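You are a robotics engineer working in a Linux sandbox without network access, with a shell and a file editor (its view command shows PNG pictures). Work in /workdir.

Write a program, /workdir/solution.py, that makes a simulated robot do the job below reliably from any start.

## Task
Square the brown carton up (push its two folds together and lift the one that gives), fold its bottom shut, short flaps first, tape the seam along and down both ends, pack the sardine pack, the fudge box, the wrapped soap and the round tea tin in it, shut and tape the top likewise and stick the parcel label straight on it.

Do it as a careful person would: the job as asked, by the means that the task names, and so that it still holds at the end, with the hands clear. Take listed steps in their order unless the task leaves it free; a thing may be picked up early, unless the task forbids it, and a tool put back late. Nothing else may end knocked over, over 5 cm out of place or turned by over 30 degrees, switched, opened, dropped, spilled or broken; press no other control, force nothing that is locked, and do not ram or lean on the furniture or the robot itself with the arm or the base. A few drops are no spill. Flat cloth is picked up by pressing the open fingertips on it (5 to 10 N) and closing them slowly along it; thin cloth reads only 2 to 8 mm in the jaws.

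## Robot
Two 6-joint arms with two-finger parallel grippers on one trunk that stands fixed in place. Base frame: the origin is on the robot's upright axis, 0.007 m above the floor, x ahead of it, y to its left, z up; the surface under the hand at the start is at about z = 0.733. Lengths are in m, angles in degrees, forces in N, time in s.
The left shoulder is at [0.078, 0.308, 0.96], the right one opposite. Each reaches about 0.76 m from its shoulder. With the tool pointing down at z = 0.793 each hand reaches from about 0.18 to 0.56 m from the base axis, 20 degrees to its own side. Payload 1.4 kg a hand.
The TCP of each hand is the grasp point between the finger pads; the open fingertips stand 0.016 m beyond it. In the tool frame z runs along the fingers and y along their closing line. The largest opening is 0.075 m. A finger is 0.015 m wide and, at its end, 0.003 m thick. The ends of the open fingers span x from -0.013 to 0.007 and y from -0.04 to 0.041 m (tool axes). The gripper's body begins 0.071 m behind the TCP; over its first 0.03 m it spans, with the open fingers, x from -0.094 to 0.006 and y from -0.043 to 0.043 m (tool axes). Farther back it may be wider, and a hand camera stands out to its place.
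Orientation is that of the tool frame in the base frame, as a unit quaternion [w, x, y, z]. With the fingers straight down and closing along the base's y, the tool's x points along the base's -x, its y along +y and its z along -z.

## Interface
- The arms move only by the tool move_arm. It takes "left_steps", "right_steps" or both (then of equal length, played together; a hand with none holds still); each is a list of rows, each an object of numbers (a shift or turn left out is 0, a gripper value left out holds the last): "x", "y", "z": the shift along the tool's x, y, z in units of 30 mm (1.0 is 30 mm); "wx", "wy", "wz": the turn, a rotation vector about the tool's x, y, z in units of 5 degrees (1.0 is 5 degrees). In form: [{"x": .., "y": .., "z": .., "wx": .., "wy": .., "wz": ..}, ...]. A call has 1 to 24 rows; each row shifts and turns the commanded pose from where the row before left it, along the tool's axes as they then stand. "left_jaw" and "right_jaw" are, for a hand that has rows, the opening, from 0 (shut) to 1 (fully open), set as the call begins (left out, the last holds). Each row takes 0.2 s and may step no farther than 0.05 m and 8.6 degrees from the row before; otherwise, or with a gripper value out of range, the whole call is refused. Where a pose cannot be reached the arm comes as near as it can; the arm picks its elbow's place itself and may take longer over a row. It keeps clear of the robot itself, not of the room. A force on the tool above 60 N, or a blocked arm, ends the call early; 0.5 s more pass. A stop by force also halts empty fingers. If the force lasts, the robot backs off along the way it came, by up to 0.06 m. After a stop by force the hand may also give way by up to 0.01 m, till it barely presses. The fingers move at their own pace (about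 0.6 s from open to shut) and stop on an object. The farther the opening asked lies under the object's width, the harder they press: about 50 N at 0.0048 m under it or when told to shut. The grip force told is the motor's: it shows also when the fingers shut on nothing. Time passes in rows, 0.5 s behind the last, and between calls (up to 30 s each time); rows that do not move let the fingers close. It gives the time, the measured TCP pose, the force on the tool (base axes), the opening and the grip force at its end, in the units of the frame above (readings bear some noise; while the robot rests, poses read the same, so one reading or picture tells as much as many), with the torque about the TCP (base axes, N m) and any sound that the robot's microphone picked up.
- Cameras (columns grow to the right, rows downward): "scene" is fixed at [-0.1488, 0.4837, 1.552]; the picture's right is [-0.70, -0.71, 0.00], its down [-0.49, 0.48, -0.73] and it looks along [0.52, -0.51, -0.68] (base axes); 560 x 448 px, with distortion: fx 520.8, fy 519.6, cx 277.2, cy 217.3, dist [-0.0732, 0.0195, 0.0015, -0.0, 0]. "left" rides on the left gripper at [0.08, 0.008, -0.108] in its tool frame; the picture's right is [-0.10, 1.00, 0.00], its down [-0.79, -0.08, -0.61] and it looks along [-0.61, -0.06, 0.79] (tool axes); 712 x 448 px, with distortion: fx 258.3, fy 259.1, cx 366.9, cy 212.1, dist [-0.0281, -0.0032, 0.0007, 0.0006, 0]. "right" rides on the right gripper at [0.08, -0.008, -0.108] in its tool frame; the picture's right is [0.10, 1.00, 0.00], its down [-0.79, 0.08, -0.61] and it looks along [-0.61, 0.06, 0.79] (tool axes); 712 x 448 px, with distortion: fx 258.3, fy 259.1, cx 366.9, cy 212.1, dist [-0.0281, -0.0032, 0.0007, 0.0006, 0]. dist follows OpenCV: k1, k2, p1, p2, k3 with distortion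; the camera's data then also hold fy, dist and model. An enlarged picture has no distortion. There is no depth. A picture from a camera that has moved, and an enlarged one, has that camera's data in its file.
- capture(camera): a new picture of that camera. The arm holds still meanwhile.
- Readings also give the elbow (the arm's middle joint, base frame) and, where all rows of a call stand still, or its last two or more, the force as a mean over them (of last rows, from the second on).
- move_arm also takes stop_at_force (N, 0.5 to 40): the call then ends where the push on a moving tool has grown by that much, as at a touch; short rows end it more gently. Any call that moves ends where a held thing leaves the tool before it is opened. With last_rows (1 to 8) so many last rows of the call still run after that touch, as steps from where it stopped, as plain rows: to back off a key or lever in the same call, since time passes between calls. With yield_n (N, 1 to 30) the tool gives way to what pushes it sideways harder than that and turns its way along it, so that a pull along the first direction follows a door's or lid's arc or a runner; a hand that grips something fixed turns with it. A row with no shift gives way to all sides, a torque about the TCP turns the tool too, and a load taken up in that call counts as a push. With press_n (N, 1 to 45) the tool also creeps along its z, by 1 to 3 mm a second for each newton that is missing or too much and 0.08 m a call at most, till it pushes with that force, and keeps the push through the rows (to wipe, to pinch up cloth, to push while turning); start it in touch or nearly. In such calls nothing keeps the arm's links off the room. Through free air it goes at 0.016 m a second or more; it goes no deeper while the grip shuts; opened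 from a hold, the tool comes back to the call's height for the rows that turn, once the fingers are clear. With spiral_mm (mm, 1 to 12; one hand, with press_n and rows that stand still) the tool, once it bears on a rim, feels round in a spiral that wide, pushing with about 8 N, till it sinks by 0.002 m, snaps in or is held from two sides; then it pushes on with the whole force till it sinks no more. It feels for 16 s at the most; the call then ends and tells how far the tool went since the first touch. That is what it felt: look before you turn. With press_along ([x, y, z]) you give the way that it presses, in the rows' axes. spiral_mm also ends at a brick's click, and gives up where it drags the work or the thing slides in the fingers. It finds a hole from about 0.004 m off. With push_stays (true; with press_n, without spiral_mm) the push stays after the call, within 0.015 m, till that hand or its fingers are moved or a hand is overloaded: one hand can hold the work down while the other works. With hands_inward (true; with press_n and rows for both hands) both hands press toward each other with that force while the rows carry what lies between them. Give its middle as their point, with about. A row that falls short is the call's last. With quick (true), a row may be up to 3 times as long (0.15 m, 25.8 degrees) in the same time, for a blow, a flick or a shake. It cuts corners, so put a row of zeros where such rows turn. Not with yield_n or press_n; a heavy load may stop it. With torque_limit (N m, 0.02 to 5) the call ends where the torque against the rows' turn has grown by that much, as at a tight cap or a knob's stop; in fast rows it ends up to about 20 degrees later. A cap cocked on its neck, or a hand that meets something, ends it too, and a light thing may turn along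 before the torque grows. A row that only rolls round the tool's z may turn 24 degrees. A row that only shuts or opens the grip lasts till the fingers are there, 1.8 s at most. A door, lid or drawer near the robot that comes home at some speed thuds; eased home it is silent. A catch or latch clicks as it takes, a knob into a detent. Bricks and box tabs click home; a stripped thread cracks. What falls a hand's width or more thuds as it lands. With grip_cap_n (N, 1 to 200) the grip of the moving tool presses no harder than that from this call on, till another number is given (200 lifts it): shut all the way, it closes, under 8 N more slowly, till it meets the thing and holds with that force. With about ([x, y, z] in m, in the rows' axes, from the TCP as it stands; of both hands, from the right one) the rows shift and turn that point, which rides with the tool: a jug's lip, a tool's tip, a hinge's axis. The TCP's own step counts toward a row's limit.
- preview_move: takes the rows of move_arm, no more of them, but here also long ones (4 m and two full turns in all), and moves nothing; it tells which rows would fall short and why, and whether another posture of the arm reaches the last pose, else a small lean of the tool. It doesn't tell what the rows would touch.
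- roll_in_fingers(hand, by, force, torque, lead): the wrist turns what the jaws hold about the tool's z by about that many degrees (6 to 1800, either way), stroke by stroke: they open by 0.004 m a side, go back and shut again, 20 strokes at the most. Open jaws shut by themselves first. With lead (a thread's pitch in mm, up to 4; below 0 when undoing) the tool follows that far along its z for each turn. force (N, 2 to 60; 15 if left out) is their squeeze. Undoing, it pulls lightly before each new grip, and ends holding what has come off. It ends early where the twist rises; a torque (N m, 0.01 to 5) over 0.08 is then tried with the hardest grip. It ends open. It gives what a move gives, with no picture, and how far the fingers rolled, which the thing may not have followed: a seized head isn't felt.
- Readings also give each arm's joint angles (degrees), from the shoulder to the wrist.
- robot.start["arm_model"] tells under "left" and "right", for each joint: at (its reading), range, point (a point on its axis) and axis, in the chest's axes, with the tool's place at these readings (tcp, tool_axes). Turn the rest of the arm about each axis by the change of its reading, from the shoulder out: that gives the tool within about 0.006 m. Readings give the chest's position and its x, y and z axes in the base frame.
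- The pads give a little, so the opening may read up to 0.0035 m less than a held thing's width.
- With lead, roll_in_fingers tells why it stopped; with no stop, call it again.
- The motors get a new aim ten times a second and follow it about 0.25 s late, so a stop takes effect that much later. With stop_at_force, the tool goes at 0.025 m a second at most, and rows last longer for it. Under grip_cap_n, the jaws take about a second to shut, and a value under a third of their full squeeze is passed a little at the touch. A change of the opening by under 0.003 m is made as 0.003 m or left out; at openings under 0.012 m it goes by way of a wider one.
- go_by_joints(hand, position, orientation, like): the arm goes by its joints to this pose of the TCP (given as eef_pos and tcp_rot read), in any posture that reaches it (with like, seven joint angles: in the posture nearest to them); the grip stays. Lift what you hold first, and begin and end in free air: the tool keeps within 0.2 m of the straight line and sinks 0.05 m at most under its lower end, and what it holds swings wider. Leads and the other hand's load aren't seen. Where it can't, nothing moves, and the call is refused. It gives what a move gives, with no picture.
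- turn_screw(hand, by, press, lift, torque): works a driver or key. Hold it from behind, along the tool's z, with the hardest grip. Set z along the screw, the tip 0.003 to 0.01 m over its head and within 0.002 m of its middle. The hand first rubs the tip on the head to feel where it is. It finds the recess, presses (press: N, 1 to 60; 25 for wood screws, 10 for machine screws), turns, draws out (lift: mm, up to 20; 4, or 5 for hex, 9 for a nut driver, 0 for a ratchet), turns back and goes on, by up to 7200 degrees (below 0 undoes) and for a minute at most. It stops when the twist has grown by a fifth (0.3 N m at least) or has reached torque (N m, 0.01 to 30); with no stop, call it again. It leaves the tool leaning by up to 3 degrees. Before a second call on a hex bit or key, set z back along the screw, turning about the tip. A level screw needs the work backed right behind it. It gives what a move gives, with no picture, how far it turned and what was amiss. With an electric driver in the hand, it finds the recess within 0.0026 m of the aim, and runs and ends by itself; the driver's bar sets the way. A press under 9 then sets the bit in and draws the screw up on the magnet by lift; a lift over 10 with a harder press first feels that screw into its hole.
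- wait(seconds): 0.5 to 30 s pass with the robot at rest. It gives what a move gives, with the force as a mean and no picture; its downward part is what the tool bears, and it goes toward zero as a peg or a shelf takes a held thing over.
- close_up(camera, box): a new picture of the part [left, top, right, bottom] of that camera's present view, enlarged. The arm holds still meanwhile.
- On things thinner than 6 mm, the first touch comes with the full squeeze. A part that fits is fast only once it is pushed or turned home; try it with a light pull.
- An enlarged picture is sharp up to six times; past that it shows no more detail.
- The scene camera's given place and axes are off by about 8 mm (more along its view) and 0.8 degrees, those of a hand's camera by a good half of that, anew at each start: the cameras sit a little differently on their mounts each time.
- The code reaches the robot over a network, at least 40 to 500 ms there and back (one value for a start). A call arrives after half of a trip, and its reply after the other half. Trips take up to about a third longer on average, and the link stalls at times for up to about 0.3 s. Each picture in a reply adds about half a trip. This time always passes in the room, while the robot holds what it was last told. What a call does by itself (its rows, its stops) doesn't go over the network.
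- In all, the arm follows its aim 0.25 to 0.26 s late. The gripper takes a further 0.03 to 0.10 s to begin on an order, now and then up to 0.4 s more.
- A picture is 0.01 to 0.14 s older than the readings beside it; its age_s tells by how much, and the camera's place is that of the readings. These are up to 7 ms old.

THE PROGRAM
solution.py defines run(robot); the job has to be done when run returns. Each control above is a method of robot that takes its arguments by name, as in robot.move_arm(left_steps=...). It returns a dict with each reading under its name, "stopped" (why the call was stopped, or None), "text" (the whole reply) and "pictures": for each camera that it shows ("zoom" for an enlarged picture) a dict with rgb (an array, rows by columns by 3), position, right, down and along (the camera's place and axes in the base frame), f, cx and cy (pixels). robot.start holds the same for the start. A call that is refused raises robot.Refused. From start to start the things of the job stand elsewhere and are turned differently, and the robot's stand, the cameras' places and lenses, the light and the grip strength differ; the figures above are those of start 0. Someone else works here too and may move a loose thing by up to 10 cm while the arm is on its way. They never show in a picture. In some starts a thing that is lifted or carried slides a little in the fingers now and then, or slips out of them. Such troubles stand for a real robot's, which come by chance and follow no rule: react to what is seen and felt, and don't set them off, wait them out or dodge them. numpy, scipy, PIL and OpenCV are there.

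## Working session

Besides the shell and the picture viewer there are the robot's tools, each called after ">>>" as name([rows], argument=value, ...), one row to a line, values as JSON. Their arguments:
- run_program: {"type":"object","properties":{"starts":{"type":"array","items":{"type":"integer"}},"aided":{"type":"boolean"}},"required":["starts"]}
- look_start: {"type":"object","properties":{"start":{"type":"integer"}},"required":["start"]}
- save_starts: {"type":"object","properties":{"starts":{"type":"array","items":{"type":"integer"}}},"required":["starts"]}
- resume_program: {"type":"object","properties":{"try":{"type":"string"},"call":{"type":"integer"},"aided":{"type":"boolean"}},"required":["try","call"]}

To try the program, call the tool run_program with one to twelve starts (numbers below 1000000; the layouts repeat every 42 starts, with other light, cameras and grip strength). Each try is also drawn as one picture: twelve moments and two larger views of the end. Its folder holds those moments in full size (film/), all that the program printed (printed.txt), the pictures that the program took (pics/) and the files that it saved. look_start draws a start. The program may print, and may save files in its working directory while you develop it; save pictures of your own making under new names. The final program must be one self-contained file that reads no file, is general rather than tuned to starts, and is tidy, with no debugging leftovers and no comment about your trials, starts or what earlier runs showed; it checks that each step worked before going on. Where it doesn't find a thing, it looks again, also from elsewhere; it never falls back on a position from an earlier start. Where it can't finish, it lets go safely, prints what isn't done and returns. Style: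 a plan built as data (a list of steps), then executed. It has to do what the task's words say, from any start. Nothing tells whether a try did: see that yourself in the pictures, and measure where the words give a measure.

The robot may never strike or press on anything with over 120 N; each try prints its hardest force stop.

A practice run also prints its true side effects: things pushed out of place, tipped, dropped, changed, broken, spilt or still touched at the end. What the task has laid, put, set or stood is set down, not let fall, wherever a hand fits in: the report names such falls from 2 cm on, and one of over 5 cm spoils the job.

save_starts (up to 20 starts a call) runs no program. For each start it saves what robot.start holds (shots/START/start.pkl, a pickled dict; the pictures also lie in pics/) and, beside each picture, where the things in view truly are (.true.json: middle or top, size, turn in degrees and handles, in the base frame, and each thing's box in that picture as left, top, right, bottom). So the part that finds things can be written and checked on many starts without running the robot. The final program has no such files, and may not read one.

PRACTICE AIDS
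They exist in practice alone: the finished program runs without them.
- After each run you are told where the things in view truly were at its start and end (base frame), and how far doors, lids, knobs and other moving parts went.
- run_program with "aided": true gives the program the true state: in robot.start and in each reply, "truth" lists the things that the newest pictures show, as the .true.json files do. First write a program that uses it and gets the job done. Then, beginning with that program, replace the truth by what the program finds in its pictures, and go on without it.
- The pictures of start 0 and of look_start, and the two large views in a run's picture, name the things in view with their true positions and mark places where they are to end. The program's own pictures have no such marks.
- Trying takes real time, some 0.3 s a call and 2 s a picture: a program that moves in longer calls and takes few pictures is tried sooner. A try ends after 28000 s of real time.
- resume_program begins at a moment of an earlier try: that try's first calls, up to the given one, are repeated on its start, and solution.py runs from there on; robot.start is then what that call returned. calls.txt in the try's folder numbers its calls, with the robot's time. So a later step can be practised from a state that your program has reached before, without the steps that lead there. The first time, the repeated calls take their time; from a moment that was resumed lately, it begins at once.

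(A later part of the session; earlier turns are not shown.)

```bash
cd /workdir; ls; ls snap; grep -n "lag\|haul\|FAIL\|fail" runs/135_start277/log.txt | tail -60
```

```text
L.sh
bots.py
build.py
ck
ckbak
dev_solution.py
dry.py
e1.py
ends.py
g.sh
l.sh
mk.sh
ov.py
p
pic.py
pics
pv.py
runs
s.py
sh.py
shots
snap
solution.py
src
start0
sub.py
t
tile.py
top.py
v
x1.py
1799049307
1799097277
1799101572
1799101958
1799102332
1799106961
1799107251
1799107363
1799107572
1799107909
1799109926
1799110737
1799115190
1799122662
1799128487
1799132892
1799141674
1799146218
1799152887
built_132.py
187:557    haul 0.033 (0 0) ((r 1.7)) [440 -682 767] 14.2 [440 -682 767] -0.509
189:567    lag [-4 7 -11] [0 -0 -4] [395 -870 28]
190:567 FAILED tape the fingers met something on their way to the tape gun (tape:118 take_gun:138 move_gun:106 haul_gun:87 seize:102)
191:570     at failure TRUE [429 -184 136] yaw 130 roll -180 pitch 0 c 89 top [1 2 -0 1] bot [88 53 88 53]
196:592    haul 0.033 (0 0) ((r 2.2)) [440 -682 767] 14.2 [440 -682 767] 0.531
199:606    hauled 35 [-2 -2 -0] [-0 1 -2]
277:754    haul 0.033 (0 0) ((r 1.7)) [440 -802 767] 24.2 [440 -802 767] -0.52
280:769    hauled 35 [-6 1 -7] [-0 -4 -6]
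445:1249    haul 0.033 (0 0) ((r 0.6)) [440 -702 767] 14.2 [440 -702 767] -0.439
447:1255    haul 0.033 (0 0) ((r 1.9)) [440 -702 767] 14.2 [440 -702 767] -0.509
449:1265    lag [-4 5 -12] [1 -3 -5] [416 -870 29]
450:1265 FAILED tape the fingers met something on their way to the tape gun (tape:118 take_gun:138 move_gun:106 haul_gun:87 seize:102)
451:1268     at failure TRUE [429 -195 52] yaw 131 roll 0 pitch 0 c 89 top [88 52 88 53] bot [90 90 90 90]
457:1289    haul 0.033 (0 0) ((right 5.19 margin 14 lack [0 0.5 0.5 0.5 0.6 0.6 0] q [-59 61 -30 15 17 -76])) [440 -702 767] 14.2 [440 -702 767] -0.625
459:1299    lag [-5 8 -14] [1 -1 -2] [430 -889 32]
460:1299 FAILED tape the fingers met something on their way to the tape gun (tape:118 take_gun:138 move_gun:106 haul_gun:87 seize:102)
461:1302     at failure TRUE [429 -195 52] yaw 131 roll 0 pitch 0 c 89 top [88 52 88 53] bot [90 90 90 90]
466:1323    haul 0.033 (0 0) ((right 5.62 margin 8 lack [0 0.4 0.4 0.5 0.6 0.6 0] q [-60 63 -35 22 -7 97])) [440 -702 767] 14.2 [440 -702 767] 0.646
468:1329    haul 0.033 (0 0) ((right 6.99 margin 3 lack [0 0.4 0.4 0.5 0.6 0.6 0] q [-60 68 -45 23 18 -78])) [440 -702 767] 14.2 [440 -702 767] -0.626
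470:1340    lag [-7 12 -16] [1 -1 -2] [446 -904 35]
471:1340 FAILED tape the fingers met something on their way to the tape gun (tape:118 take_gun:138 move_gun:106 haul_gun:87 seize:102)
472:1343     at failure TRUE [429 -195 52] yaw 131 roll 0 pitch 0 c 89 top [88 52 88 53] bot [90 90 90 90]
477:1364    haul 0.033 (0 0) ((right 7.93 margin 3 lack [0 0.4 0.4 0.5 0.6 0.6 0] q [-59 69 -45 23 18 -78])) [440 -702 767] 14.2 [440 -702 767] -0.627
479:1369    haul 0.033 (0 0) ((right 29.1 margin -7 lack [0 0.3 0.3 0.5 0.6 0.6 0] q [-59 84 -76 39 19 -79])) [440 -702 767] 14.2 [440 -702 767] -0.627
480:1369 FAILED tape the right hand lacks reach or room (tape:118 take_gun:138 move_gun:106 haul_gun:85 come_to:188)
481:1372     at failure TRUE [429 -195 52] yaw 131 roll 0 pitch 0 c 89 top [88 52 88 53] bot [90 90 90 90]
487:1393    haul 0.033 (0 0) ((right 40.2 margin -16 lack [0 0.2 0.2 0.5 0.6 0.6 0] q [-60 84 -76 40 23 -83])) [440 -702 767] 14.2 [440 -702 767] -0.627
488:1393 FAILED tape the right hand lacks reach or room (tape:118 take_gun:138 move_gun:106 haul_gun:85 come_to:188)
489:1396     at failure TRUE [430 -195 52] yaw 131 roll 0 pitch 0 c 89 top [88 52 88 53] bot [90 90 90 90]
494:1417    haul 0.033 (0 0) ((right 40.3 margin -16 lack [0 0.2 0.2 0.5 0.6 0.6 0] q [-60 84 -76 40 23 -83])) [440 -702 767] 14.2 [440 -702 767] -0.627
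495:1417 FAILED tape the right hand lacks reach or room (tape:118 take_gun:138 move_gun:106 haul_gun:85 come_to:188)
496:1420     at failure TRUE [429 -195 52] yaw 131 roll 0 pitch 0 c 89 top [88 52 88 53] bot [90 90 90 90]
```

```bash
cd /workdir; cat p/gunner.py
```

```text
from turner import *

# ---------------------------------------------------------------- handling the tape gun

# A way to move the gun: tool poses on it, its width there, the squeeze, the height to carry it at,
# the stance in which to let it go and the one that it ends in.
Haul = namedtuple("Haul", "grips width squeeze rise let_go ends", defaults=[GUN_STANCES[0]] * 2)


def gun_grips(for_taping):
    """Tool poses on the gun's handle, and what each costs. For taping, the hand's camera has to be over the roll."""
    tilt, ahead = (grid(range(14, 30, 3), [1]) if for_taping else grid(range(-5, 36, 5), (1, -1))).T
    return pose(-0.004 * Z, rot(Y, -tilt) @ axes(-Z, ahead[:, None] * X)), ((tilt - 20) / (9 if for_taping else 40)) ** 2


def gun_hauls(gun):
    """The ways to handle a gun whose handle the upright hand cannot use, the best first.

    If it stands, it is taken by its roll and tipped over. On its wrong side, it is stood up. Else it is dragged: by its handle,
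    with a hand that leans to reach farther and grips so lightly that the gun stays flat, or by its roller."""
    if abs(gun.pose[2, 2]) < 0.5:
        tilt, way = grid(range(-60, 61, 15), (1, -1)).T
        roll, pitch = max(GUN_STANCES, key=lambda stance: gun_stance(0, *stance)[2, :3] @ gun.pose[2, :3])
        grips = pose(ROLL * [1, 1, 0], axes(-gun.pose[2, :3] * [1, 1, 0], y=way[:, None] * Z) @ rot(Y, tilt)) @ pose(-0.028 * Z)
        return [Haul(grips, 0.056, 200, 0.02, (roll / 2, pitch), (0, pitch))]
    yaw, tilt = grid((-20, 0, 20, 160, 180, 200), range(-44, 45, 22)).T
    by_roller = pose(R=rot(Z, yaw) @ axes(-Z * np.sign(gun.pose[2, 2]), y=Y) @ rot(Y, tilt)) @ pose(-0.006 * Z), 2 * ROLLER, 200, 0.003
    handle = gun_grips(False)[0]
    if gun.pose[2, 2] < 0:
        return [Haul(GUN_HOLD @ turn(X, 180) @ handle, 0.022, 200, 0.06, *[GUN_STANCES[2]] * 2), Haul(*by_roller, *[GUN_STANCES[1]] * 2)]
    leaning = np.concatenate([GUN_HOLD @ pose(0.002 * Z, rot(X, lean)) @ handle[:14] for lean in (-26, -18, 18, 26)])
    return [Haul(leaning, 0.033, 16, 0), Haul(*by_roller)]


class Gunner(Turner):
    """Moves the tape gun with the right hand, also from wherever it has fallen."""

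    @property
    def gun(self):
        return self.things["tape gun"]

    def find_gun(self):
        self.things["tape gun"] = self.hunt("tape gun")

    def gun_amiss(self):
        """How far the gun lies from its place, and by how much it is turned."""
        return gap(*(gun.pose @ pose(GUN_MIDDLE) for gun in (self.gun, self.home["tape gun"])))

    def gun_places(self, steps):
        """Level frames for the gun, shifted and turned about its roll from where it belongs, and what each costs for lack of room."""
        gun = self.home["tape gun"]
        roll = apply(gun.pose, ROLL)
        places = pose(roll + steps * [1, 1, 0], rot(Z, steps[:, 2])) @ pose(-roll)
        return places @ gun.pose @ GUN_HOLD, self.crowding(places, shape("tape gun", gun), self.solids("tape gun"), 0.03, 0.03)

    def gun_cost(self, errand):
        """What it costs to take the gun by its handle for an errand. That is of no use unless it lies on its proper side."""
        return self.pick_plan("right", errand)[0] if self.gun.pose[2, 2] > 0.5 else np.inf

    def haul_plan(self, haul, target):
        """The best way to bring the gun nearer to the target with this haul, the jaws' opening for it, and the gun's pose after it."""
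        gun, others = self.gun, self.solids("tape gun")
        (here, there), pace = (np.r_[apply(P, ROLL)[:2], heading(P[:3, 0])] for P in (gun.pose, target)), np.array([0.05, 0.05, 20])
        steps = there + pace * (np.round((here - there) / pace) + grid(range(-5, 3), range(-3, 4), range(-5, 6)))
        goals, rests, flat = (pose(steps * [1, 1, 0], rot(Z, steps[:, 2])) @ gun_stance(self.table, *stance) for stance in (haul.let_go, haul.ends, (0, 0)))
        costs = sum(gap(flat @ part, target @ part)[0] for part in (pose(), GUN_HOLD, pose(HANDLE))) / 0.15
        for poses in (blend(gun.pose, goals, 0.33), blend(gun.pose, goals, 0.67), rests):
            costs += 0.2 * self.crowding(poses @ inv(gun.pose), shape("tape gun", gun), others, 0.03, 0.06)
        n, k, lean = grid(np.argsort(costs)[:150], range(len(haul.grips)), (0, -14, 14)).astype(int).T
        first, opening = gun.pose @ haul.grips[k] @ turn(X, lean), min(OPEN, haul.width + 0.03)
        last = goals[n] @ haul.grips[k] @ turn(X, lean * (haul.squeeze < 50))
        carried = [first, *(pose(haul.rise * Z) @ blend(first, last, part) for part in (0, 0.5, 1)), last, last @ pose(-0.07 * Z)]
        stages = [Stage(pose(0.05 * Z) @ first @ pose(-0.025 * Z), opening, self.solids())] + [Stage(poses, opening, others) for poses in carried]
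        awkward = np.abs(lean) / 14 + 1 + first[:, 2, 2] + 20 * np.maximum(0, np.abs(first[:, 2, 1]) - 0.55)
        choice = self.choose("right", stages, np.sqrt(3 * (costs[n] - costs.min())) + awkward)
        return choice, opening, rests[n[choice.index]]

    def haul_gun(self, target):
        """Bring the gun one step nearer to lying at the target."""
        gun = self.gun
        plans = [(*self.haul_plan(haul, target), haul) for haul in gun_hauls(gun)]
        choice, opening, rest, haul = min(plans, key=lambda plan: max(plan[0].cost, 1.5 * FAIR))
        log("   haul", haul.width, haul.let_go, why(choice), mm(apply(rest, ROLL)), heading(rest[:3, 0]), mm(apply(target, ROLL)), choice.poses[1][2, 1])  #D
        self.make_way(choice)
        self.come_to([choice], [opening])
        if self.close_look("right", "tape gun"):
            self.seize("right", "tape gun", self.gun.pose @ inv(gun.pose) @ choice.poses[1], haul.width, haul.squeeze)
            self.load["right"] = Load(weight=GUN_WEIGHT * (haul.rise > 0.01), middle=apply(inv(choice.poses[1]) @ gun.pose, GUN_MIDDLE))
            self.move({"right": choice.poses[2:5]}, 0.07 if haul.rise else 0.04)
            self.creep({"right": choice.poses[5]}, 0.004, 1 if haul.rise else 3, 6, speed=GENTLY)
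            log("   hauled", mm(self.opening("right")), mm(self.lag("right")), self.effort("right").round())  #D
            self.release("right", opening)
            self.things["tape gun"] = Thing(rest)
            self.move({"right": choice.poses[6]}, GENTLY, grip_cap_n=200)
            self.lookout("right", apply(rest, GUN_MIDDLE), 0.4, -1)
            self.close_look("right", "tape gun")
            if astray("tape gun", self.gun, Thing(rest)) > 0.8 * astray("tape gun", gun, Thing(rest)):
                self.mishaps.append({"left": self.hand("left"), "right": choice.poses[1]})

    def move_gun(self, errand):
        """Lay the gun at one of the errand's goals. Haul it while it lies so that its handle is of no use."""
        target = errand.goals[errand.costs.argmin()] @ inv(GUN_HOLD)
        for _ in range(5):
            if self.gun_cost(errand) < 2 * FAIR:
                break
            self.haul_gun(target)
            far, turned = gap(self.gun.pose @ pose(GUN_MIDDLE), target @ pose(GUN_MIDDLE))
            if far < 0.034 and turned < 17:
                return
        self.put(self.take(errand, ["right"]), errand)
        self.close_look("right", "tape gun")

    def clear_fold(self, attempt):
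        """Lay the gun aside, if it alone keeps the right hand from the flat carton's fold."""
        if lying(self.carton) and angle(self.carton, "corner") < 14:
            hemmed, free = (self.fold_push("right", self.carton, (FLAT, 25, 60, 88), but=[*GOODS, *more]) for more in ([], ["tape gun"]))
            log("   clear fold", hemmed.cost, free.cost)  #D
            if free.cost < FAIR and hemmed.cost > free.cost + FAIR:
                steps = grid(np.arange(-0.14, 0.05, 0.02), np.arange(-0.16, 0, 0.02), range(-10, 31, 10))
                goals, costs = self.gun_places(steps)
                guns = goals @ inv(GUN_HOLD)
                costs += np.linalg.norm(steps / [0.15, 0.15, 90], axis=1) + self.crowding(
                    guns, shape("tape gun", Thing(pose())), [Solid(ground(self.carton.pose, self.table) @ SLAB_MIDDLE, SLAB + [0.04, 0, 0.1])], 0.06, 9)
                best = np.argsort(costs)[:40]
                self.move_gun(Errand("tape gun", *gun_grips(False), goals[best], costs[best] - costs.min()))
                self.step_back()

    def take_gun(self, errand):
        """Take the gun for an errand. If the wrist cannot do so where it lies, lay it more handily first."""
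        for most in (FAIR, DOABLE, DOABLE):
            if self.gun_cost(errand) < most:
                break
            steps = grid(np.arange(-0.12, 0.05, 0.02), np.arange(0, 0.13, 0.02), range(-10, 51, 10))
            goals, costs = self.gun_places(steps)
            costs += self.rate("right", [Stage(goals @ errand.grips[errand.prefer.argmin()], OPEN, self.solids("tape gun"))], stay=0)
            costs += np.linalg.norm(steps / [0.15, 0.15, 90], axis=1)
            best = np.argsort(costs)[:20]
            self.move_gun(Errand("tape gun", *gun_grips(False), goals[best], costs[best] - costs.min()))
        self.take(errand, ["right"])

    def return_gun(self, attempt):
        """Lay the gun back where it belongs; by way of another grip, if the wrist cannot do so with this one."""
        steps = grid(np.arange(-0.12, 0.05, 0.01), np.arange(-0.02, 0.13, 0.01), range(-15, 51, 5))
        goals, costs = self.gun_places(steps)
        amiss = np.linalg.norm(steps / [0.028, 0.028, 17], axis=1)
        near = Errand("tape gun", *gun_grips(False), goals, costs - costs.min() + np.minimum(amiss, 1) ** 2 + 2 * (amiss > 1) + 0.1 * amiss)
        if self.load["right"].name:
            self.check_held("right")
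            self.put("right", near)
            self.close_look("right", "tape gun")
        for again in (True, True, False):
            far, turned = self.gun_amiss()
            log("   gun is off by", mm(far), turned)  #D
            if far < 0.035 + 0.002 * attempt and turned < 21 + min(3 * attempt, 6):
                return
            if again:
                self.move_gun(near._replace(goals=goals[amiss < 1], costs=amiss[amiss < 1] ** 2))
        raise Failed("the tape gun is not back in its place")
```

```bash
cd /workdir; cat p/mover.py
```

```text
from handler import *

# ---------------------------------------------------------------- picking and placing the goods

SQUEEZE = {"sardine pack": 9.2, "fudge box": 8.4, "wrapped soap": 11, "tea tin": 13, "tape gun": 200}

# Where the jaws take the gun's handle, in the gun's frame.
GUN_HOLD = pose([-0.186, 0.031, 0])

# A thing to be moved: the grips that will do and the level frames where it may end, each with their costs;
# the height to come down from; and the solids that hem the hand in there, which has to be put up with.
Errand = namedtuple("Errand", "name grips prefer goals costs rise fence", defaults=(None, None, 0.06, []))


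def level_frames(name, thing):
    """Frames where a thing is held, with z up and y along a way in which the jaws may close on it; and its half sizes in them."""
    if name == "tape gun":
        return (thing.pose @ GUN_HOLD)[None], np.array([0.06, 0.011, 0.029])
    solid = shape(name, thing)[0]
    up = int(np.abs(solid.pose[2, :3]).argmax())
    across, along = sorted(set(range(3)) - {up}, key=lambda k: solid.half[k])
    yaws = np.arange(0, 360, 20) if solid.sides > 4 and up == 2 else heading(solid.pose[:3, along]) + np.array([0, 180])
    return pose(solid.pose[:3, 3], rot(Z, yaws)), solid.half[[along, across, up]]


def grips_on(half):
    """Tool poses in the level frame of a thing with these half sizes, and what each costs."""
    tilt, off = grid(range(-48, 49, 6), (0, -0.25, 0.25) if half[0] > 0.03 else [0]).T
    turns = rot(Y, 180 + tilt)
    height = np.maximum(half[2] - 0.022, 0.005 - half[2] + 0.008 * np.abs(turns[:, 2]).sum(1))
    return tip_at(np.outer(off * half[0], X) + np.outer(height, Z) + 0.008 * turns[:, :, 2], turns), (tilt / 45) ** 2 + np.abs(off)


class Mover(Handler):
    """Moves the goods from place to place."""

    def close_look(self, side, name):
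        """Find a thing afresh in a hand's camera and the scene's. Gives whether it lies about where it was."""
        thing = self.things[name]
        views = self.look((side, "scene"), corners(shape(name, thing)).mean(0) + 0.15 * grid((-1, 1), (-1, 1), [0]))
        seen = self.find_near(name, views)
        peek("seen", self, name, views, seen)  #D
        if seen.score < SEEN:
            self.things[name] = self.hunt(name)
            return False
        slip = offset(views[0].eye, seen.fit.eyes[0])
        near = apply(views[0].eye @ inv(nudge(0.6 * slip)) @ inv(views[0].eye), seen.thing.pose[:3, 3])
        self.things[name] = seen.thing._replace(pose=pose(np.r_[near[:2], seen.thing.pose[2, 3]], seen.thing.pose[:3, :3]))
        return astray(name, thing, seen.thing) < 0.012

    def pick_plan(self, side, errand):
        """The best way for a hand to take a thing so that it can also put it at one of the goals, if there are any.

        The hand may lean to the side, but not for a frail thing, which would be wedged and crushed."""
        name, grips, prefer = errand[:3]
        frames, half = level_frames(name, self.things[name])
        if errand.goals is not None:
            pairs = (errand.goals @ grips[:, None]).reshape(-1, 4, 4)
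            placing = self.rate(side, self.put_stages(errand, pairs, 2 * half[1]), np.add.outer(prefer, errand.costs).ravel(), 0, 3)
            prefer = np.minimum(placing.reshape(len(grips), -1).min(1), 99) - bool(errand.fence) * min(placing.min(), DOABLE)
        lean, twist = grid((0, -9, 9) if SQUEEZE[name] > 10 else [0], (0, -8, 8) if name == "tape gun" else [0]).T
        leans = pose(np.outer(0.0006 * np.abs(lean), Z), rot(Z, twist) @ rot(X, lean))
        poses = ((frames @ leans[:, None]).reshape(-1, 4, 4) @ grips[:, None]).reshape(-1, 4, 4)
        prefer = np.add.outer(prefer, np.repeat(np.abs(lean) / 6 + np.abs(twist) / 10, len(frames))).ravel()
        opening = min(OPEN, 2 * half[1] + 0.024)
        choice = self.choose(side, [Stage(pose(0.045 * Z) @ poses @ pose(-0.025 * Z), opening, self.solids()), Stage(poses, opening, self.solids(name))], prefer)
        return choice.cost, choice, grips[choice.index // (len(leans) * len(frames))], frames[choice.index % len(frames)], opening

    def put_stages(self, errand, poses, width):
        return [Stage(pose(up * Z) @ poses, width + 0.008, errand.fence or self.solids(errand.name)) for up in (errand.rise, errand.rise / 2, 0)]

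    def push_free(self, name):
        """Push a good that the jaws cannot get round to where there is more room. Gives whether that could be done."""
        solids, ways = shape(name, self.things[name]), rot(Z, np.arange(0, 360, 20)) @ X

        def plan(n):
            line = [*solids[0].pose[:2, 3], self.table + 0.013] - np.outer(np.arange(0, 0.09, 0.002), ways[n])
            behind = tip_at(line[(distance(line, solids[0]) > 0.014).argmax()], ANY_TURN)
            stages = [Stage(pose(0.02 * Z) @ behind @ pose(-0.03 * Z), 0, self.solids()), Stage(behind, 0, self.solids()),
                      Stage(pose(0.064 * ways[n]) @ behind, 0, self.solids(name))]
            choice = cheapest(self.choose(side, stages, 1 + ANY_TURN[:, 2, 2]) for side in SIDES)
            return choice.cost, choice

        choice = cheapest_of(self.crowding(pose(0.05 * ways), solids, self.solids(name), 0.055, 0.03), plan, 8)[1]
        log("   push", name, why(choice), mm(choice.poses[2][:3, 3] - choice.poses[1][:3, 3]))  #D
        if choice.cost > 1.5 * FAIR:
            return False
        self.make_way(choice)
        self.come_to([choice])
        self.creep({choice.side: choice.poses[1]}, 0.004, 2, 4, speed=0.04)
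        self.move({choice.side: choice.poses[2]}, GENTLY)
        self.move({choice.side: self.drawn_back(choice.side, choice.poses[2], 0.07)}, 0.06)
        self.close_look(choice.side, name)
        return True

    def seize(self, side, name, goal, width, squeeze):
        """Lower the open jaws round a thing, and close them on it."""
        self.creep({side: pose(0.034 * (Z - goal[2, 1] * goal[:3, 1])) @ goal}, 0.002, 2, speed=0.08)
        self.creep({side: goal}, 0.003, 3, 4, speed=0.035)
        if np.linalg.norm(self.lag(side) / [0.016, 0.016, 0.008 if name in GOODS else 0.012]) > 1:
            log("   lag", mm(self.lag(side)), self.effort(side).round(), mm(self.point(side) - self.table * Z))  #D
            raise Failed(f"the fingers met something on their way to the {name}")
        if abs(self.grip(side, 0, squeeze) - width) > 0.011:
            raise Failed(f"the jaws missed the {name}")
        log("   gripped", name, mm(self.opening(side)), mm(width), self.reply[side + "_gripper_force"])  #D

    def take(self, errand, sides=SIDES):
        """Pick a thing up with the hand that is best for the errand. Gives that hand."""
        name = errand.name
        for left in range(5)[::-1]:
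            cost, choice, grip, frame, opening = cheapest(self.pick_plan(side, errand) for side in sides)
            log("   pick", name, why(choice))  #D
            if cost > 1.5 * FAIR and sides == SIDES and left > 2 and self.push_free(name):
                continue
            side = choice.side
            self.make_way(choice)
            self.come_to([choice], [opening])
            if self.close_look(side, name):
                break
        else:
            raise Failed(f"the {name} does not stay where it was seen")
        frames, half = level_frames(name, self.things[name])
        found = frames[gap(frames, frame)[1].argmin()]
        goal = found @ inv(frame) @ choice.poses[1]
        self.seize(side, name, goal, 2 * half[1], SQUEEZE[name])
        self.hold(side, name, self.things[name]._replace(pose=inv(found @ grip) @ self.things[name].pose), grip)
        self.move({side: self.drawn_back(side, goal, 0.07)}, 0.06)
        log("   lifted", mm(self.opening(side)), self.reply[side + "_gripper_force"])  #D
        self.check_held(side)
        if name in GOODS and gap(self.load[side].grip, grip)[0] > 0.014:
            self.put(side, Errand(*errand[:3], found[None], np.zeros(1), 0.04))
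            raise Failed(f"the {name} slid in the jaws")
        return side

    def put_plan(self, side, errand):
        return self.choose(side, self.put_stages(errand, errand.goals @ self.load[side].grip, self.opening(side)), errand.costs)

    def put(self, side, errand):
        """Set what the hand holds down at the best of the errand's goals. If it lands early on the open table time and again, it is let go there."""
        choice, width = self.put_plan(side, errand), self.opening(side)
        log("   put", errand.name, why(choice), mm(errand.goals[choice.index][:3, 3]))  #D
        self.make_way(choice)
        self.come_to([choice], [None])
        for up in (*np.linspace(errand.rise, 0.016, int(errand.rise / 0.035) + 1)[1:], 0):
            if up:
                self.creep({side: pose(up * Z) @ choice.poses[2]}, 0.003, 2, 4, {side: Z}, speed=0.06)
            else:
                self.move({side: choice.poses[2]}, GENTLY, push={side: -2.5 * Z})
            log("     down", mm(up), mm(self.lag(side)), self.effort(side).round())  #D
            short = -self.lag(side)[2] - 0.0015 * self.load[side].weight + 0.003 * (self.effort(side)[2] < -4.5 and up > 0)
            if short > 0.008 and up < 0.02 and not errand.fence and len(self.mishaps) > 2:
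                break
            if short > (0.008 if up else 0.015) or self.opening(side) < 0.012:
                self.move({side: choice.poses[0]}, 0.08)
                raise Failed(f"the {errand.name} did not get down to its place")
        self.release(side, width + 0.011)
        self.move({side: pose(0.004 * Z) @ self.hand(side) @ pose(-0.024 * Z)}, 0.04, rest=2)
        self.creep({side: choice.poses[1::-1]}, 0.012, 3, 6, speed=0.08, grip_cap_n=200)

    def free_spots(self, name, thing, keep_off=(), handy=1.0, but=None):
        """Level frames for a thing on the table, the best first, and what each costs for lack of room and for being unhandy for the right arm."""
        half = level_frames(name, thing)[1]
        x, y, yaw = grid(np.arange(0.2, 0.6, 0.025), np.arange(-0.6, 0.45, 0.025), range(0, 180, 45)).T
        spots = pose(np.c_[x, y, np.full(len(x), self.table + half[2])], rot(Z, yaw))
        reach = {side: np.linalg.norm((np.r_[spots, [thing.pose]][:, :3, 3] - SHOULDER[side])[:, :2], axis=1) for side in SIDES}
        own, other = ((np.maximum(0, np.abs(reach[side] - 0.34) - 0.1) / 0.03) ** 2 for side in (SIDES if thing.pose[1, 3] > -0.1 else SIDES[::-1]))
        cost = self.crowding(spots, [Solid(pose(), half)], self.solids(name, but) + list(keep_off), 0.055, 0.002) + 2 * np.hypot(x - thing.pose[0, 3], y - thing.pose[1, 3])
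        cost += (handy * np.clip((reach["right"] - 0.42) / 0.04, 0, 1.5) ** 2 + np.minimum(own, other + other[-1] + 5))[:-1] + (np.maximum(0, 0.28 - x) / 0.03) ** 2
        best = np.argsort(cost)[:200]
        spots = np.array([spots[best], spots[best] @ turn(Z, 180)])
        taking = self.rate("right", [Stage(spots @ pose((0.025 - half[2]) * Z, rot(Y, 162)), OPEN, self.solids(name, but, *["carton"] * lying(self.carton)))], stay=0)
        cost = cost[best] + handy * np.minimum(taking.reshape(2, -1).min(0) / FAIR, 1)
        best = np.argsort(cost)[:30]
        return np.concatenate(spots[:, best]), np.tile(cost[best], 2)

    def setting_down(self, name, thing, keep_off=(), handy=1.0):
        """The errand of setting a good on a free spot."""
        spots, costs = self.free_spots(name, thing, keep_off, handy)
        return Errand(name, *grips_on(level_frames(name, thing)[1]), spots, costs - costs[0])

    def shift_aside(self, name, keep_off=(), handy=1.0):
        errand = self.setting_down(name, self.things[name], keep_off, handy)
        if keep_off and gap(errand.goals[0], self.things[name].pose)[0] < 0.012:
            return
        side = self.take(errand)
        self.put(side, errand)
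        self.close_look(side, name)
        self.step_back()

    def make_room(self, zone, *keep_off):
        """Move the goods that reach into a solid out of it."""
        for name in GOODS:
            balls = balls_round(shape(name, self.things[name]), pose())
            if (distance(balls[:, :3], zone) < balls[:, 3]).any():
                self.shift_aside(name, [solid._replace(half=np.subtract(solid.half, 0.02)) for solid in (zone, *keep_off)])
```

```bash
cd /workdir; sed -n 180,205p runs/135_start277/log.txt | cut -c1-220; echo ...; sed -n 265,290p runs/135_start277/log.txt | cut -c1-220; echo ...; sed -n 438,472p runs/135_start277/log.txt | cut -c1-220
```

```text
533   seen carton 0.85/0.85 385 [418 -204 134] yaw 113 roll -180 pitch 0 c 89 top [2 4 0 1] bot [88 53 88 52] ERR [1 -3 -2] -0.1 [0 1 4 0 1 -1 0 -1 -1]
538     ([418 -204 135] (([-3 1 -1] [4 -9 0]) ([2 -5 1] [-5 8 0]))) TRUE [417 -201 137] yaw 113 roll 180 pitch 0 c 89 top [1 -0 -0 0] bot [88 53 88 53]
541     ([418 -204 147] (([-2 -1 1] [3 -8 1]) ([4 -5 2] [-3 9 0]))) TRUE [416 -200 147] yaw 112 roll 180 pitch 0 c 89 top [1 -0 -0 0] bot [88 53 88 53]
544     ([434 -186 147] (([-4 1 -2] [5 -6 1]) ([0 -5 -1] [-7 7 0]))) TRUE [432 -183 150] yaw 130 roll 179 pitch 0 c 89 top [1 -0 -0 0] bot [88 53 88 53]
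547     ([434 -186 135] (([-1 2 -2] [6 -7 -0]) ([3 -4 2] [-6 6 0]))) TRUE [430 -185 137] yaw 130 roll -180 pitch 1 c 89 top [1 -0 -0 0] bot [88 53 88 53]
554   seen carton 0.80/0.80 586 [430 -186 135] yaw 129 roll -180 pitch 1 c 89 top [2 3 0 1] bot [88 53 87 52] ERR [1 -2 -1] -0.3 [0 1 4 0 0 -0 1 -1 -1]
554 STEP 10 set_for_taping | sim 1011 wall 1255 cpu 155
557    haul 0.033 (0 0) ((r 1.7)) [440 -682 767] 14.2 [440 -682 767] -0.509
562   seen tape gun 0.61/0.61 256 [561 -810 29] 24 ERR [-0 1 1] 1 []
567    lag [-4 7 -11] [0 -0 -4] [395 -870 28]
567 FAILED tape the fingers met something on their way to the tape gun (tape:118 take_gun:138 move_gun:106 haul_gun:87 seize:102)
570     at failure TRUE [429 -184 136] yaw 130 roll -180 pitch 0 c 89 top [1 2 -0 1] bot [88 53 88 53]
583   seen carton 0.82/0.82 517 [430 -186 136] yaw 129 roll -180 pitch 1 c 89 top [2 3 0 1] bot [88 54 87 52] ERR [1 -2 0] -0.3 [0 1 1 0 0 -0 1 -1 -1]
589   seen carton 0.82/0.82 516 [430 -186 136] yaw 129 roll -180 pitch 1 c 89 top [2 3 0 1] bot [88 54 87 52] ERR [1 -2 -0] -0.2 [0 1 1 0 -0 -0 1 -1 -1]
589    shift 0.0438 0 0.0438
589 STEP 10 set_for_taping | sim 1058 wall 1304 cpu 165
592    haul 0.033 (0 0) ((r 2.2)) [440 -682 767] 14.2 [440 -682 767] 0.531
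597   seen tape gun 0.69/0.69 266 [567 -811 29] 26 ERR [-1 -1 1] 0.5 []
603    gripped tape gun 35 33 13.6
606    hauled 35 [-2 -2 -0] [-0 1 -2]
612   seen tape gun 0.78/0.78 374 [563 -709 29] 15 ERR [1 -0 1] 0.9 []
612    pick tape gun ((r 0.3))
617   seen tape gun 0.74/0.74 279 [562 -709 29] 14 ERR [-1 0 1] 0.4 []
621    gripped tape gun 22 22 53.7
622    lifted 22 53.8
625    held tape gun 0.656 203 [-1 -1 -2] [-0 -1 0] (ERR [1 -1 2] roller [2 -1 0])
...
729      roll [141 -66] [147 -5 -64] [0 0 -0] 
731      roll [162 -66] [164 -3 -63] [1 1 1] 
732      roll [182 -66] [183 -2 -64] [0 1 0] 
732    rips 0 of 0
734    lifted off [-0 1 3] [-0 0 0]
735 STEP 11 tape | sim 1279 wall 1579 cpu 175
741    held tape gun 0.445 117 [-1 1 -1] [-0 1 1] (ERR [5 -2 0] roller [1 -2 -1])
741    put tape gun ((right 3.89 margin 13 lack [0 0 0] q [-63 61 -36 61 15 102])) [371 -727 765]
747      down 16 [-1 4 -3] [-0 0 -1]
748      down 0 [-2 2 -3] [-0 0 -4]
754   seen tape gun 0.72/0.72 260 [559 -711 34] 15 ERR [2 1 5] 0.6 []
754    gun is off by 120 9.59
754    haul 0.033 (0 0) ((r 1.7)) [440 -802 767] 24.2 [440 -802 767] -0.52
759   seen tape gun 0.63/0.63 258 [558 -711 33] 15 ERR [1 1 5] 0.6 []
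765    gripped tape gun 38 33 13.7
769    hauled 35 [-6 1 -7] [-0 -4 -6]
775   seen tape gun 0.76/0.76 369 [589 -833 29] 18 ERR [2 1 1] 1.5 []
775    gun is off by 31 6.62
775 STEP 12 return_gun | sim 1345 wall 1655 cpu 179
781   seen carton 0.67/0.69 443 [430 -189 134] yaw 130 roll -180 pitch 0 c 90 top [1 3 -1 2] bot [90 90 90 90] ERR [2 -4 -2] 0 [1 -0 2 -1 0 -0 -0 0 -0]
781    turn 1.03 ((l 0.1) (r 0.7)) [430 -199] 116
787   seen carton 0.75/0.75 277 [429 -187 134] yaw 130 roll 180 pitch 0 c 89 top [2 3 1 2] bot [90 90 90 90] ERR [1 -2 -2] -0.2 [0 0 2 1 1 -0 -0 0 -0]
792     ([430 -189 134] (([-6 1 -4] [6 -8 0]) ([1 -5 3] [-4 7 -0]))) TRUE [429 -187 136] yaw 130 roll 180 pitch 0 c 89 top [1 1 -0 2] bot [90 90 90 90]
795     ([414 -202 127] (([-2 2 -4] [5 -5 1]) ([1 -4 0] [-4 7 -1]))) TRUE [418 -191 120] yaw 131 roll -52 pitch 5 c 89 top [1 1 0 1] bot [90 90 90 90]
798     ([384 -222 116] (([-2 3 -7] [4 -9 -0]) ([-0 -3 -1] [-2 7 -1]))) TRUE [390 -213 111] yaw 116 roll -54 pitch 5 c 89 top [1 1 0 1] bot [90 90 90 90]
801     ([384 -222 96] (([-0 5 -3] [5 -10 -3]) ([0 -1 -6] [-1 9 -5]))) TRUE [391 -215 108] yaw 119 roll -51 pitch 4 c 89 top [1 1 0 1] bot [90 90 90 90]
...
1218    shift 2.88 16.1 0.398 ((l 0) (r 0.6)) [434 -199] 128 0
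1226   seen carton 0.78/0.78 362 [435 -189 51] yaw 118 roll 0 pitch 0 c 88 top [87 52 90 52] bot [90 90 90 90] ERR [-0 -3 -1] 0.1 [-1 -1 0 2 -1 0 -0 0 -0]
1230     ([436 -188 50] (([-4 3 -3] [4 -8 1]) ([6 -3 2] [-4 10 1]))) TRUE [436 -185 52] yaw 118 roll 0 pitch 0 c 89 top [88 52 88 53] bot [90 90 90 90]
1234     ([435 -193 50] (([-1 1 -3] [5 -16 -2]) ([3 2 1] [-3 14 -0]))) TRUE [427 -197 52] yaw 128 roll 0 pitch 0 c 89 top [88 52 88 53] bot [90 90 90 90]
1238     ([434 -199 50] (([4 -1 -3] [10 -9 -1]) ([-1 -5 0] [-7 9 1]))) TRUE [430 -195 52] yaw 131 roll 0 pitch 0 c 89 top [88 52 88 53] bot [90 90 90 90]
1246   seen carton 0.81/0.81 509 [430 -198 51] yaw 131 roll 0 pitch 1 c 89 top [88 51 88 54] bot [90 90 90 90] ERR [1 -3 -1] -0.1 [0 -1 -1 -0 1 0 -0 0 -0]
1246 STEP 22 set_for_taping | sim 2070 wall 2477 cpu 269
1249    haul 0.033 (0 0) ((r 0.6)) [440 -702 767] 14.2 [440 -702 767] -0.439
1255   seen tape gun 0.68/0.68 235 [587 -833 29] 17 ERR [0 0 1] 1.5 []
1255    haul 0.033 (0 0) ((r 1.9)) [440 -702 767] 14.2 [440 -702 767] -0.509
1260   seen tape gun 0.60/0.60 237 [587 -834 29] 17 ERR [0 -0 1] 0.8 []
1265    lag [-4 5 -12] [1 -3 -5] [416 -870 29]
1265 FAILED tape the fingers met something on their way to the tape gun (tape:118 take_gun:138 move_gun:106 haul_gun:87 seize:102)
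1268     at failure TRUE [429 -195 52] yaw 131 roll 0 pitch 0 c 89 top [88 52 88 53] bot [90 90 90 90]
1280   seen carton 0.77/0.77 495 [430 -197 52] yaw 131 roll 0 pitch 1 c 89 top [88 51 88 53] bot [90 90 90 90] ERR [0 -2 0] -0 [-0 -1 -1 -0 0 0 -0 0 -0]
1283   seen tape gun 0.55/0.55 169 [596 -836 30] 20 ERR [-1 3 1] 1.1 []
1286   seen carton 0.77/0.77 494 [430 -197 51] yaw 131 roll 0 pitch 1 c 89 top [88 51 88 53] bot [90 90 90 90] ERR [0 -2 -1] -0.1 [-0 -1 -1 -0 0 0 -0 0 -0]
1286    shift 0.127 0 0.127
1286 STEP 22 set_for_taping | sim 2119 wall 2531 cpu 280
1289    haul 0.033 (0 0) ((right 5.19 margin 14 lack [0 0.5 0.5 0.5 0.6 0.6 0] q [-59 61 -30 15 17 -76])) [440 -702 767] 14.2 [440 -702 767] -0.625
1294   seen tape gun 0.61/0.61 231 [597 -838 30] 20 ERR [-0 1 1] 1.1 []
1299    lag [-5 8 -14] [1 -1 -2] [430 -889 32]
1299 FAILED tape the fingers met something on their way to the tape gun (tape:118 take_gun:138 move_gun:106 haul_gun:87 seize:102)
1302     at failure TRUE [429 -195 52] yaw 131 roll 0 pitch 0 c 89 top [88 52 88 53] bot [90 90 90 90]
1314   seen carton 0.80/0.80 491 [429 -197 52] yaw 131 roll 0 pitch 1 c 89 top [88 51 88 53] bot [90 90 90 90] ERR [-1 -2 0] -0.1 [-0 -0 -1 -1 0 0 -0 0 -0]
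1320   seen carton 0.80/0.80 491 [429 -197 51] yaw 131 roll 0 pitch 1 c 89 top [88 51 87 53] bot [90 90 90 90] ERR [-1 -2 -1] -0.1 [-0 -0 -1 -1 0 0 -0 0 -0]
1320    shift 0.133 0 0.133
1320 STEP 22 set_for_taping | sim 2168 wall 2580 cpu 291
1323    haul 0.033 (0 0) ((right 5.62 margin 8 lack [0 0.4 0.4 0.5 0.6 0.6 0] q [-60 63 -35 22 -7 97])) [440 -702 767] 14.2 [440 -702 767] 0.646
1329   seen tape gun 0.69/0.69 247 [608 -845 30] 22 ERR [-1 -2 1] 0.3 []
1329    haul 0.033 (0 0) ((right 6.99 margin 3 lack [0 0.4 0.4 0.5 0.6 0.6 0] q [-60 68 -45 23 18 -78])) [440 -702 767] 14.2 [440 -702 767] -0.626
1335   seen tape gun 0.58/0.58 213 [609 -842 30] 23 ERR [0 -0 2] 0.7 []
1340    lag [-7 12 -16] [1 -1 -2] [446 -904 35]
1340 FAILED tape the fingers met something on their way to the tape gun (tape:118 take_gun:138 move_gun:106 haul_gun:87 seize:102)
1343     at failure TRUE [429 -195 52] yaw 131 roll 0 pitch 0 c 89 top [88 52 88 53] bot [90 90 90 90]
```

```bash
cd /workdir; cat p/job.py; for r in runs/13[345]_start*; do echo -n "$r: "; grep -h "gun is off by" $r/log.txt | awk '{printf "%s:%s/%s  ", $1, $6, $7}'; echo; done
```

```text
from labeller import *

# ---------------------------------------------------------------- the plan

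# A step also counts as failed if things lie so oddly that a reckoning has no answer.
MISHAPS = Failed, ArithmeticError, LookupError, TypeError, ValueError


class Job(Labeller):
    """Carries out the steps, and gets over mishaps."""

    def carefully(self, action, *arguments):
        """Do something that may fail without ending the job."""
        try:
            action(*arguments)
        except MISHAPS as failure:
            print(f"  And {failure}.")
            log("  AND" if isinstance(failure, Failed) else "CRASH", failure)  #D

    def set_down(self):
        """If the hands carry the carton, lower it onto the table."""
        carriers = [side for side in SIDES if self.load[side].weight and not self.load[side].name]
        if carriers:
            landed = resting(self.carton, self.table)
            down, self.things["carton"] = landed.pose @ inv(self.carton.pose), landed
            self.load.update({side: Load() for side in carriers})
            self.move({side: down @ self.hand(side) for side in carriers}, 0.04, push=self.push)

    def draw_back(self, side):
        """Let go of all but what the hand is meant to carry, and raise it a little."""
        load = self.load[side] = self.load[side]._replace(point=TIP)
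        if load.name in SQUEEZE and self.opening(side) < 0.012:
            fallen = stances(load.name, self.table)[0]._replace(form=load.thing.form)
            self.things[load.name] = fallen._replace(pose=ground(self.hand(side) @ load.thing.pose, 0) @ fallen.pose)
            self.load[side] = Load()
        self.ease(side)
        if not load.name and 0.001 < self.opening(side) < 0.07:
            self.grip(side, max(0.04, self.opening(side) + 0.015))
        self.move({side: self.drawn_back(side, self.hand(side), 0.05)}, 0.08)

    def recover(self):
        """After a mishap: free both hands, take them away, and see how the carton stands and where a fallen gun lies."""
        self.mishaps.append({side: self.arms[side].forward(self.aim[side]) for side in SIDES})
        self.carefully(self.wait, 2)
        fallen = self.load["right"].weight and self.load["right"].name in ("tape gun", None) and self.opening("right") < 0.012
        self.carefully(self.set_down)
        for side in sorted(SIDES, key=lambda side: not self.load[side].name):
            self.carefully(self.draw_back, side)
        if self.home:
            for side in SIDES + SIDES[:1]:
                self.carefully(self.step_back, side)
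            self.carefully(self.find_carton)
        if fallen:
            self.carefully(self.find_gun)

    def put_away(self, side):
        """Set down what the hand still holds."""
        load = self.load[side]
        if load.name == "tape gun":
            self.return_gun(0)
        elif load.name == "label":
            self.lay_label(0)
        elif load.name:
            self.check_held(side)
            load = self.load[side]
            good = load.thing._replace(pose=ground(self.hand(side), self.table) @ load.grip @ load.thing.pose)
            self.put(side, self.setting_down(load.name, good))
        self.step_back(side)

    def carry_out(self, plan):
        """Gives the steps that could not be done."""
        n, failures = 0, [0] * len(plan)
        n = peek("start") or 0  #D
        while n < len(plan) and max(failures) < TRIES:
            step = plan[n]
            try:
                self.review()
                for side in SIDES:
                    if self.load[side].name in GOODS:
                        self.put_away(side)
                step.action(self, failures[n], *step.arguments)
                if failures[n]:
                    self.wariness, self.mishaps = 0.0, []
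                n += 1
                if peek("checkpoint", self, n, step.action.__name__): return []  #D
            except MISHAPS as failure:
                print(f"Could not {step.what}: {failure}.")
                if peek("failed", self, n, step.action.__name__, failure): return []  #D
                failures[n] += 1
                self.recover()
                n -= step.back * (failures[n] < TRIES)
        for side in SIDES if self.home else ():
            self.carefully(self.put_away, side)
        return plan[n:]


# A step is passed over if its result holds already. When it fails, the work goes on so many steps further back.
Step = namedtuple("Step", "what action arguments back", defaults=((), 0))
TRIES = 6

PLAN = [
    Step("find the things", Job.calibrate),
    Step("lay the tape gun clear of the flat carton", Job.clear_fold),
    Step("lay the flat carton handy", Job.lay_handy),
    Step("open the carton and stand it up", Job.open_up, back=2),
    Step("square the carton", Job.square, back=1),
    Step("crease the short bottom flaps", Job.crease_short, ["bottom"]),
    Step("set the carton handy for folding", Job.set_for_folding, ["bottom"], back=1),
    Step("fold the short bottom flaps", Job.fold_short, ["bottom"], back=2),
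    Step("fold the long bottom flaps", Job.fold_long, ["bottom"], back=2),
    Step("set the carton handy for taping", Job.set_for_taping, ["bottom"], back=1),
    Step("tape the bottom", Job.tape, ["bottom"], back=1),
    Step("put the tape gun back", Job.return_gun),
    Step("turn the carton over", Job.turn_over),
    *[Step(f"pack the {name}", Job.pack, [name]) for name in GOODS],
    Step("set the carton handy for folding", Job.set_for_folding, ["top"]),
    Step("crease the short top flaps", Job.crease_short, ["top"], back=1),
    Step("fold the short top flaps", Job.fold_short, ["top"], back=2),
    Step("fold the long top flaps", Job.fold_long, ["top"], back=3),
    Step("set the carton handy for taping", Job.set_for_taping, ["top"], back=1),
    Step("tape the top", Job.tape, ["top"], back=1),
    Step("put the tape gun back", Job.return_gun),
    Step("take the label", Job.take_label),
    Step("lay the label on the carton", Job.lay_label, back=1),
    Step("press the label down", Job.press_label),
]


def run(robot):
    left = Job(robot).carry_out(PLAN)
    print("Not done: " + "; ".join(step.what for step in left) + "." if left else "The parcel is packed, taped and labelled.")
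runs/133_start212: 
runs/133_start213: 654:28/4.28  1267:26/8.17  
runs/133_start217: 685:8/1.18  1284:8/1.11  
runs/133_start219: 658:21/10.5  1487:22/10.1  
runs/133_start220: 718:93/41.5  742:7/1.21  1369:93/39.9  1393:7/0.966  
runs/133_start221: 565:10/10.9  1235:9/11.1  
runs/133_start223: 621:117/50.8  646:5/1.43  1396:117/50.2  1420:6/0.905  
runs/133_start226: 629:78/36.1  654:1/1.01  1430:64/30.9  1453:4/0.475  
runs/133_start230: 683:9/10.8  1365:7/9.82  
runs/133_start232: 520:1/5.59  1157:3/5.82  
runs/133_start234: 803:11/1.84  
runs/133_start241: 569:18/15.9  1163:9/16.3  
runs/134_start214: 577:12/5.59  1188:15/5.49  
runs/134_start218: 
runs/134_start222: 588:14/5.63  1310:14/4.88  
runs/134_start231: 699:13/6.06  1335:13/5.15  
runs/134_start233: 645:22/6.3  1363:14/5.11  
runs/134_start235: 754:120/16  826:34/15.2  1499:124/13  1551:18/25.9  1586:36/25.3  1617:43/26.1  1653:56/27  1681:33/6.72  
runs/134_start237: 611:8/6.46  1355:8/6.41  
runs/134_start238: 550:10/10.2  1156:12/10.4  
runs/134_start254: 834:12/10.3  1622:11/11.2  
runs/134_start272: 619:7/10.5  1322:8/10.3  
runs/134_start276: 1088:5/2.18  
runs/134_start318: 928:4/1.75  
runs/135_start218: 629:14/6.74  1279:13/5.46  
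runs/135_start257: 648:9/6.79  1337:10/6.38  
runs/135_start258: 607:101/47  632:6/1.18  1303:96/46.5  1356:16/6.52  
runs/135_start266: 588:79/36.4  612:5/1.37  1290:80/37.2  1315:3/1.9  
runs/135_start267: 524:111/34.1  548:2/4.7  735:103/29.7  760:1/5.08  1466:105/30.8  1494:3/4.63  
runs/135_start269: 566:13/0.464  1476:13/0.551  
runs/135_start270: 672:83/35.9  696:5/1.04  1400:73/35.1  1424:4/0.147  
runs/135_start271: 593:100/45.5  617:3/0.8  1274:101/40.4  1299:4/1.04  
runs/135_start277: 754:120/9.59  775:31/6.62  
runs/135_start278: 642:81/36.2  666:1/1.24  1307:82/36.3  1333:2/0.572  
runs/135_start281: 657:23/11.5  1270:24/12.8  
runs/135_start360: 997:5/0.993  1888:4/1.19  
```

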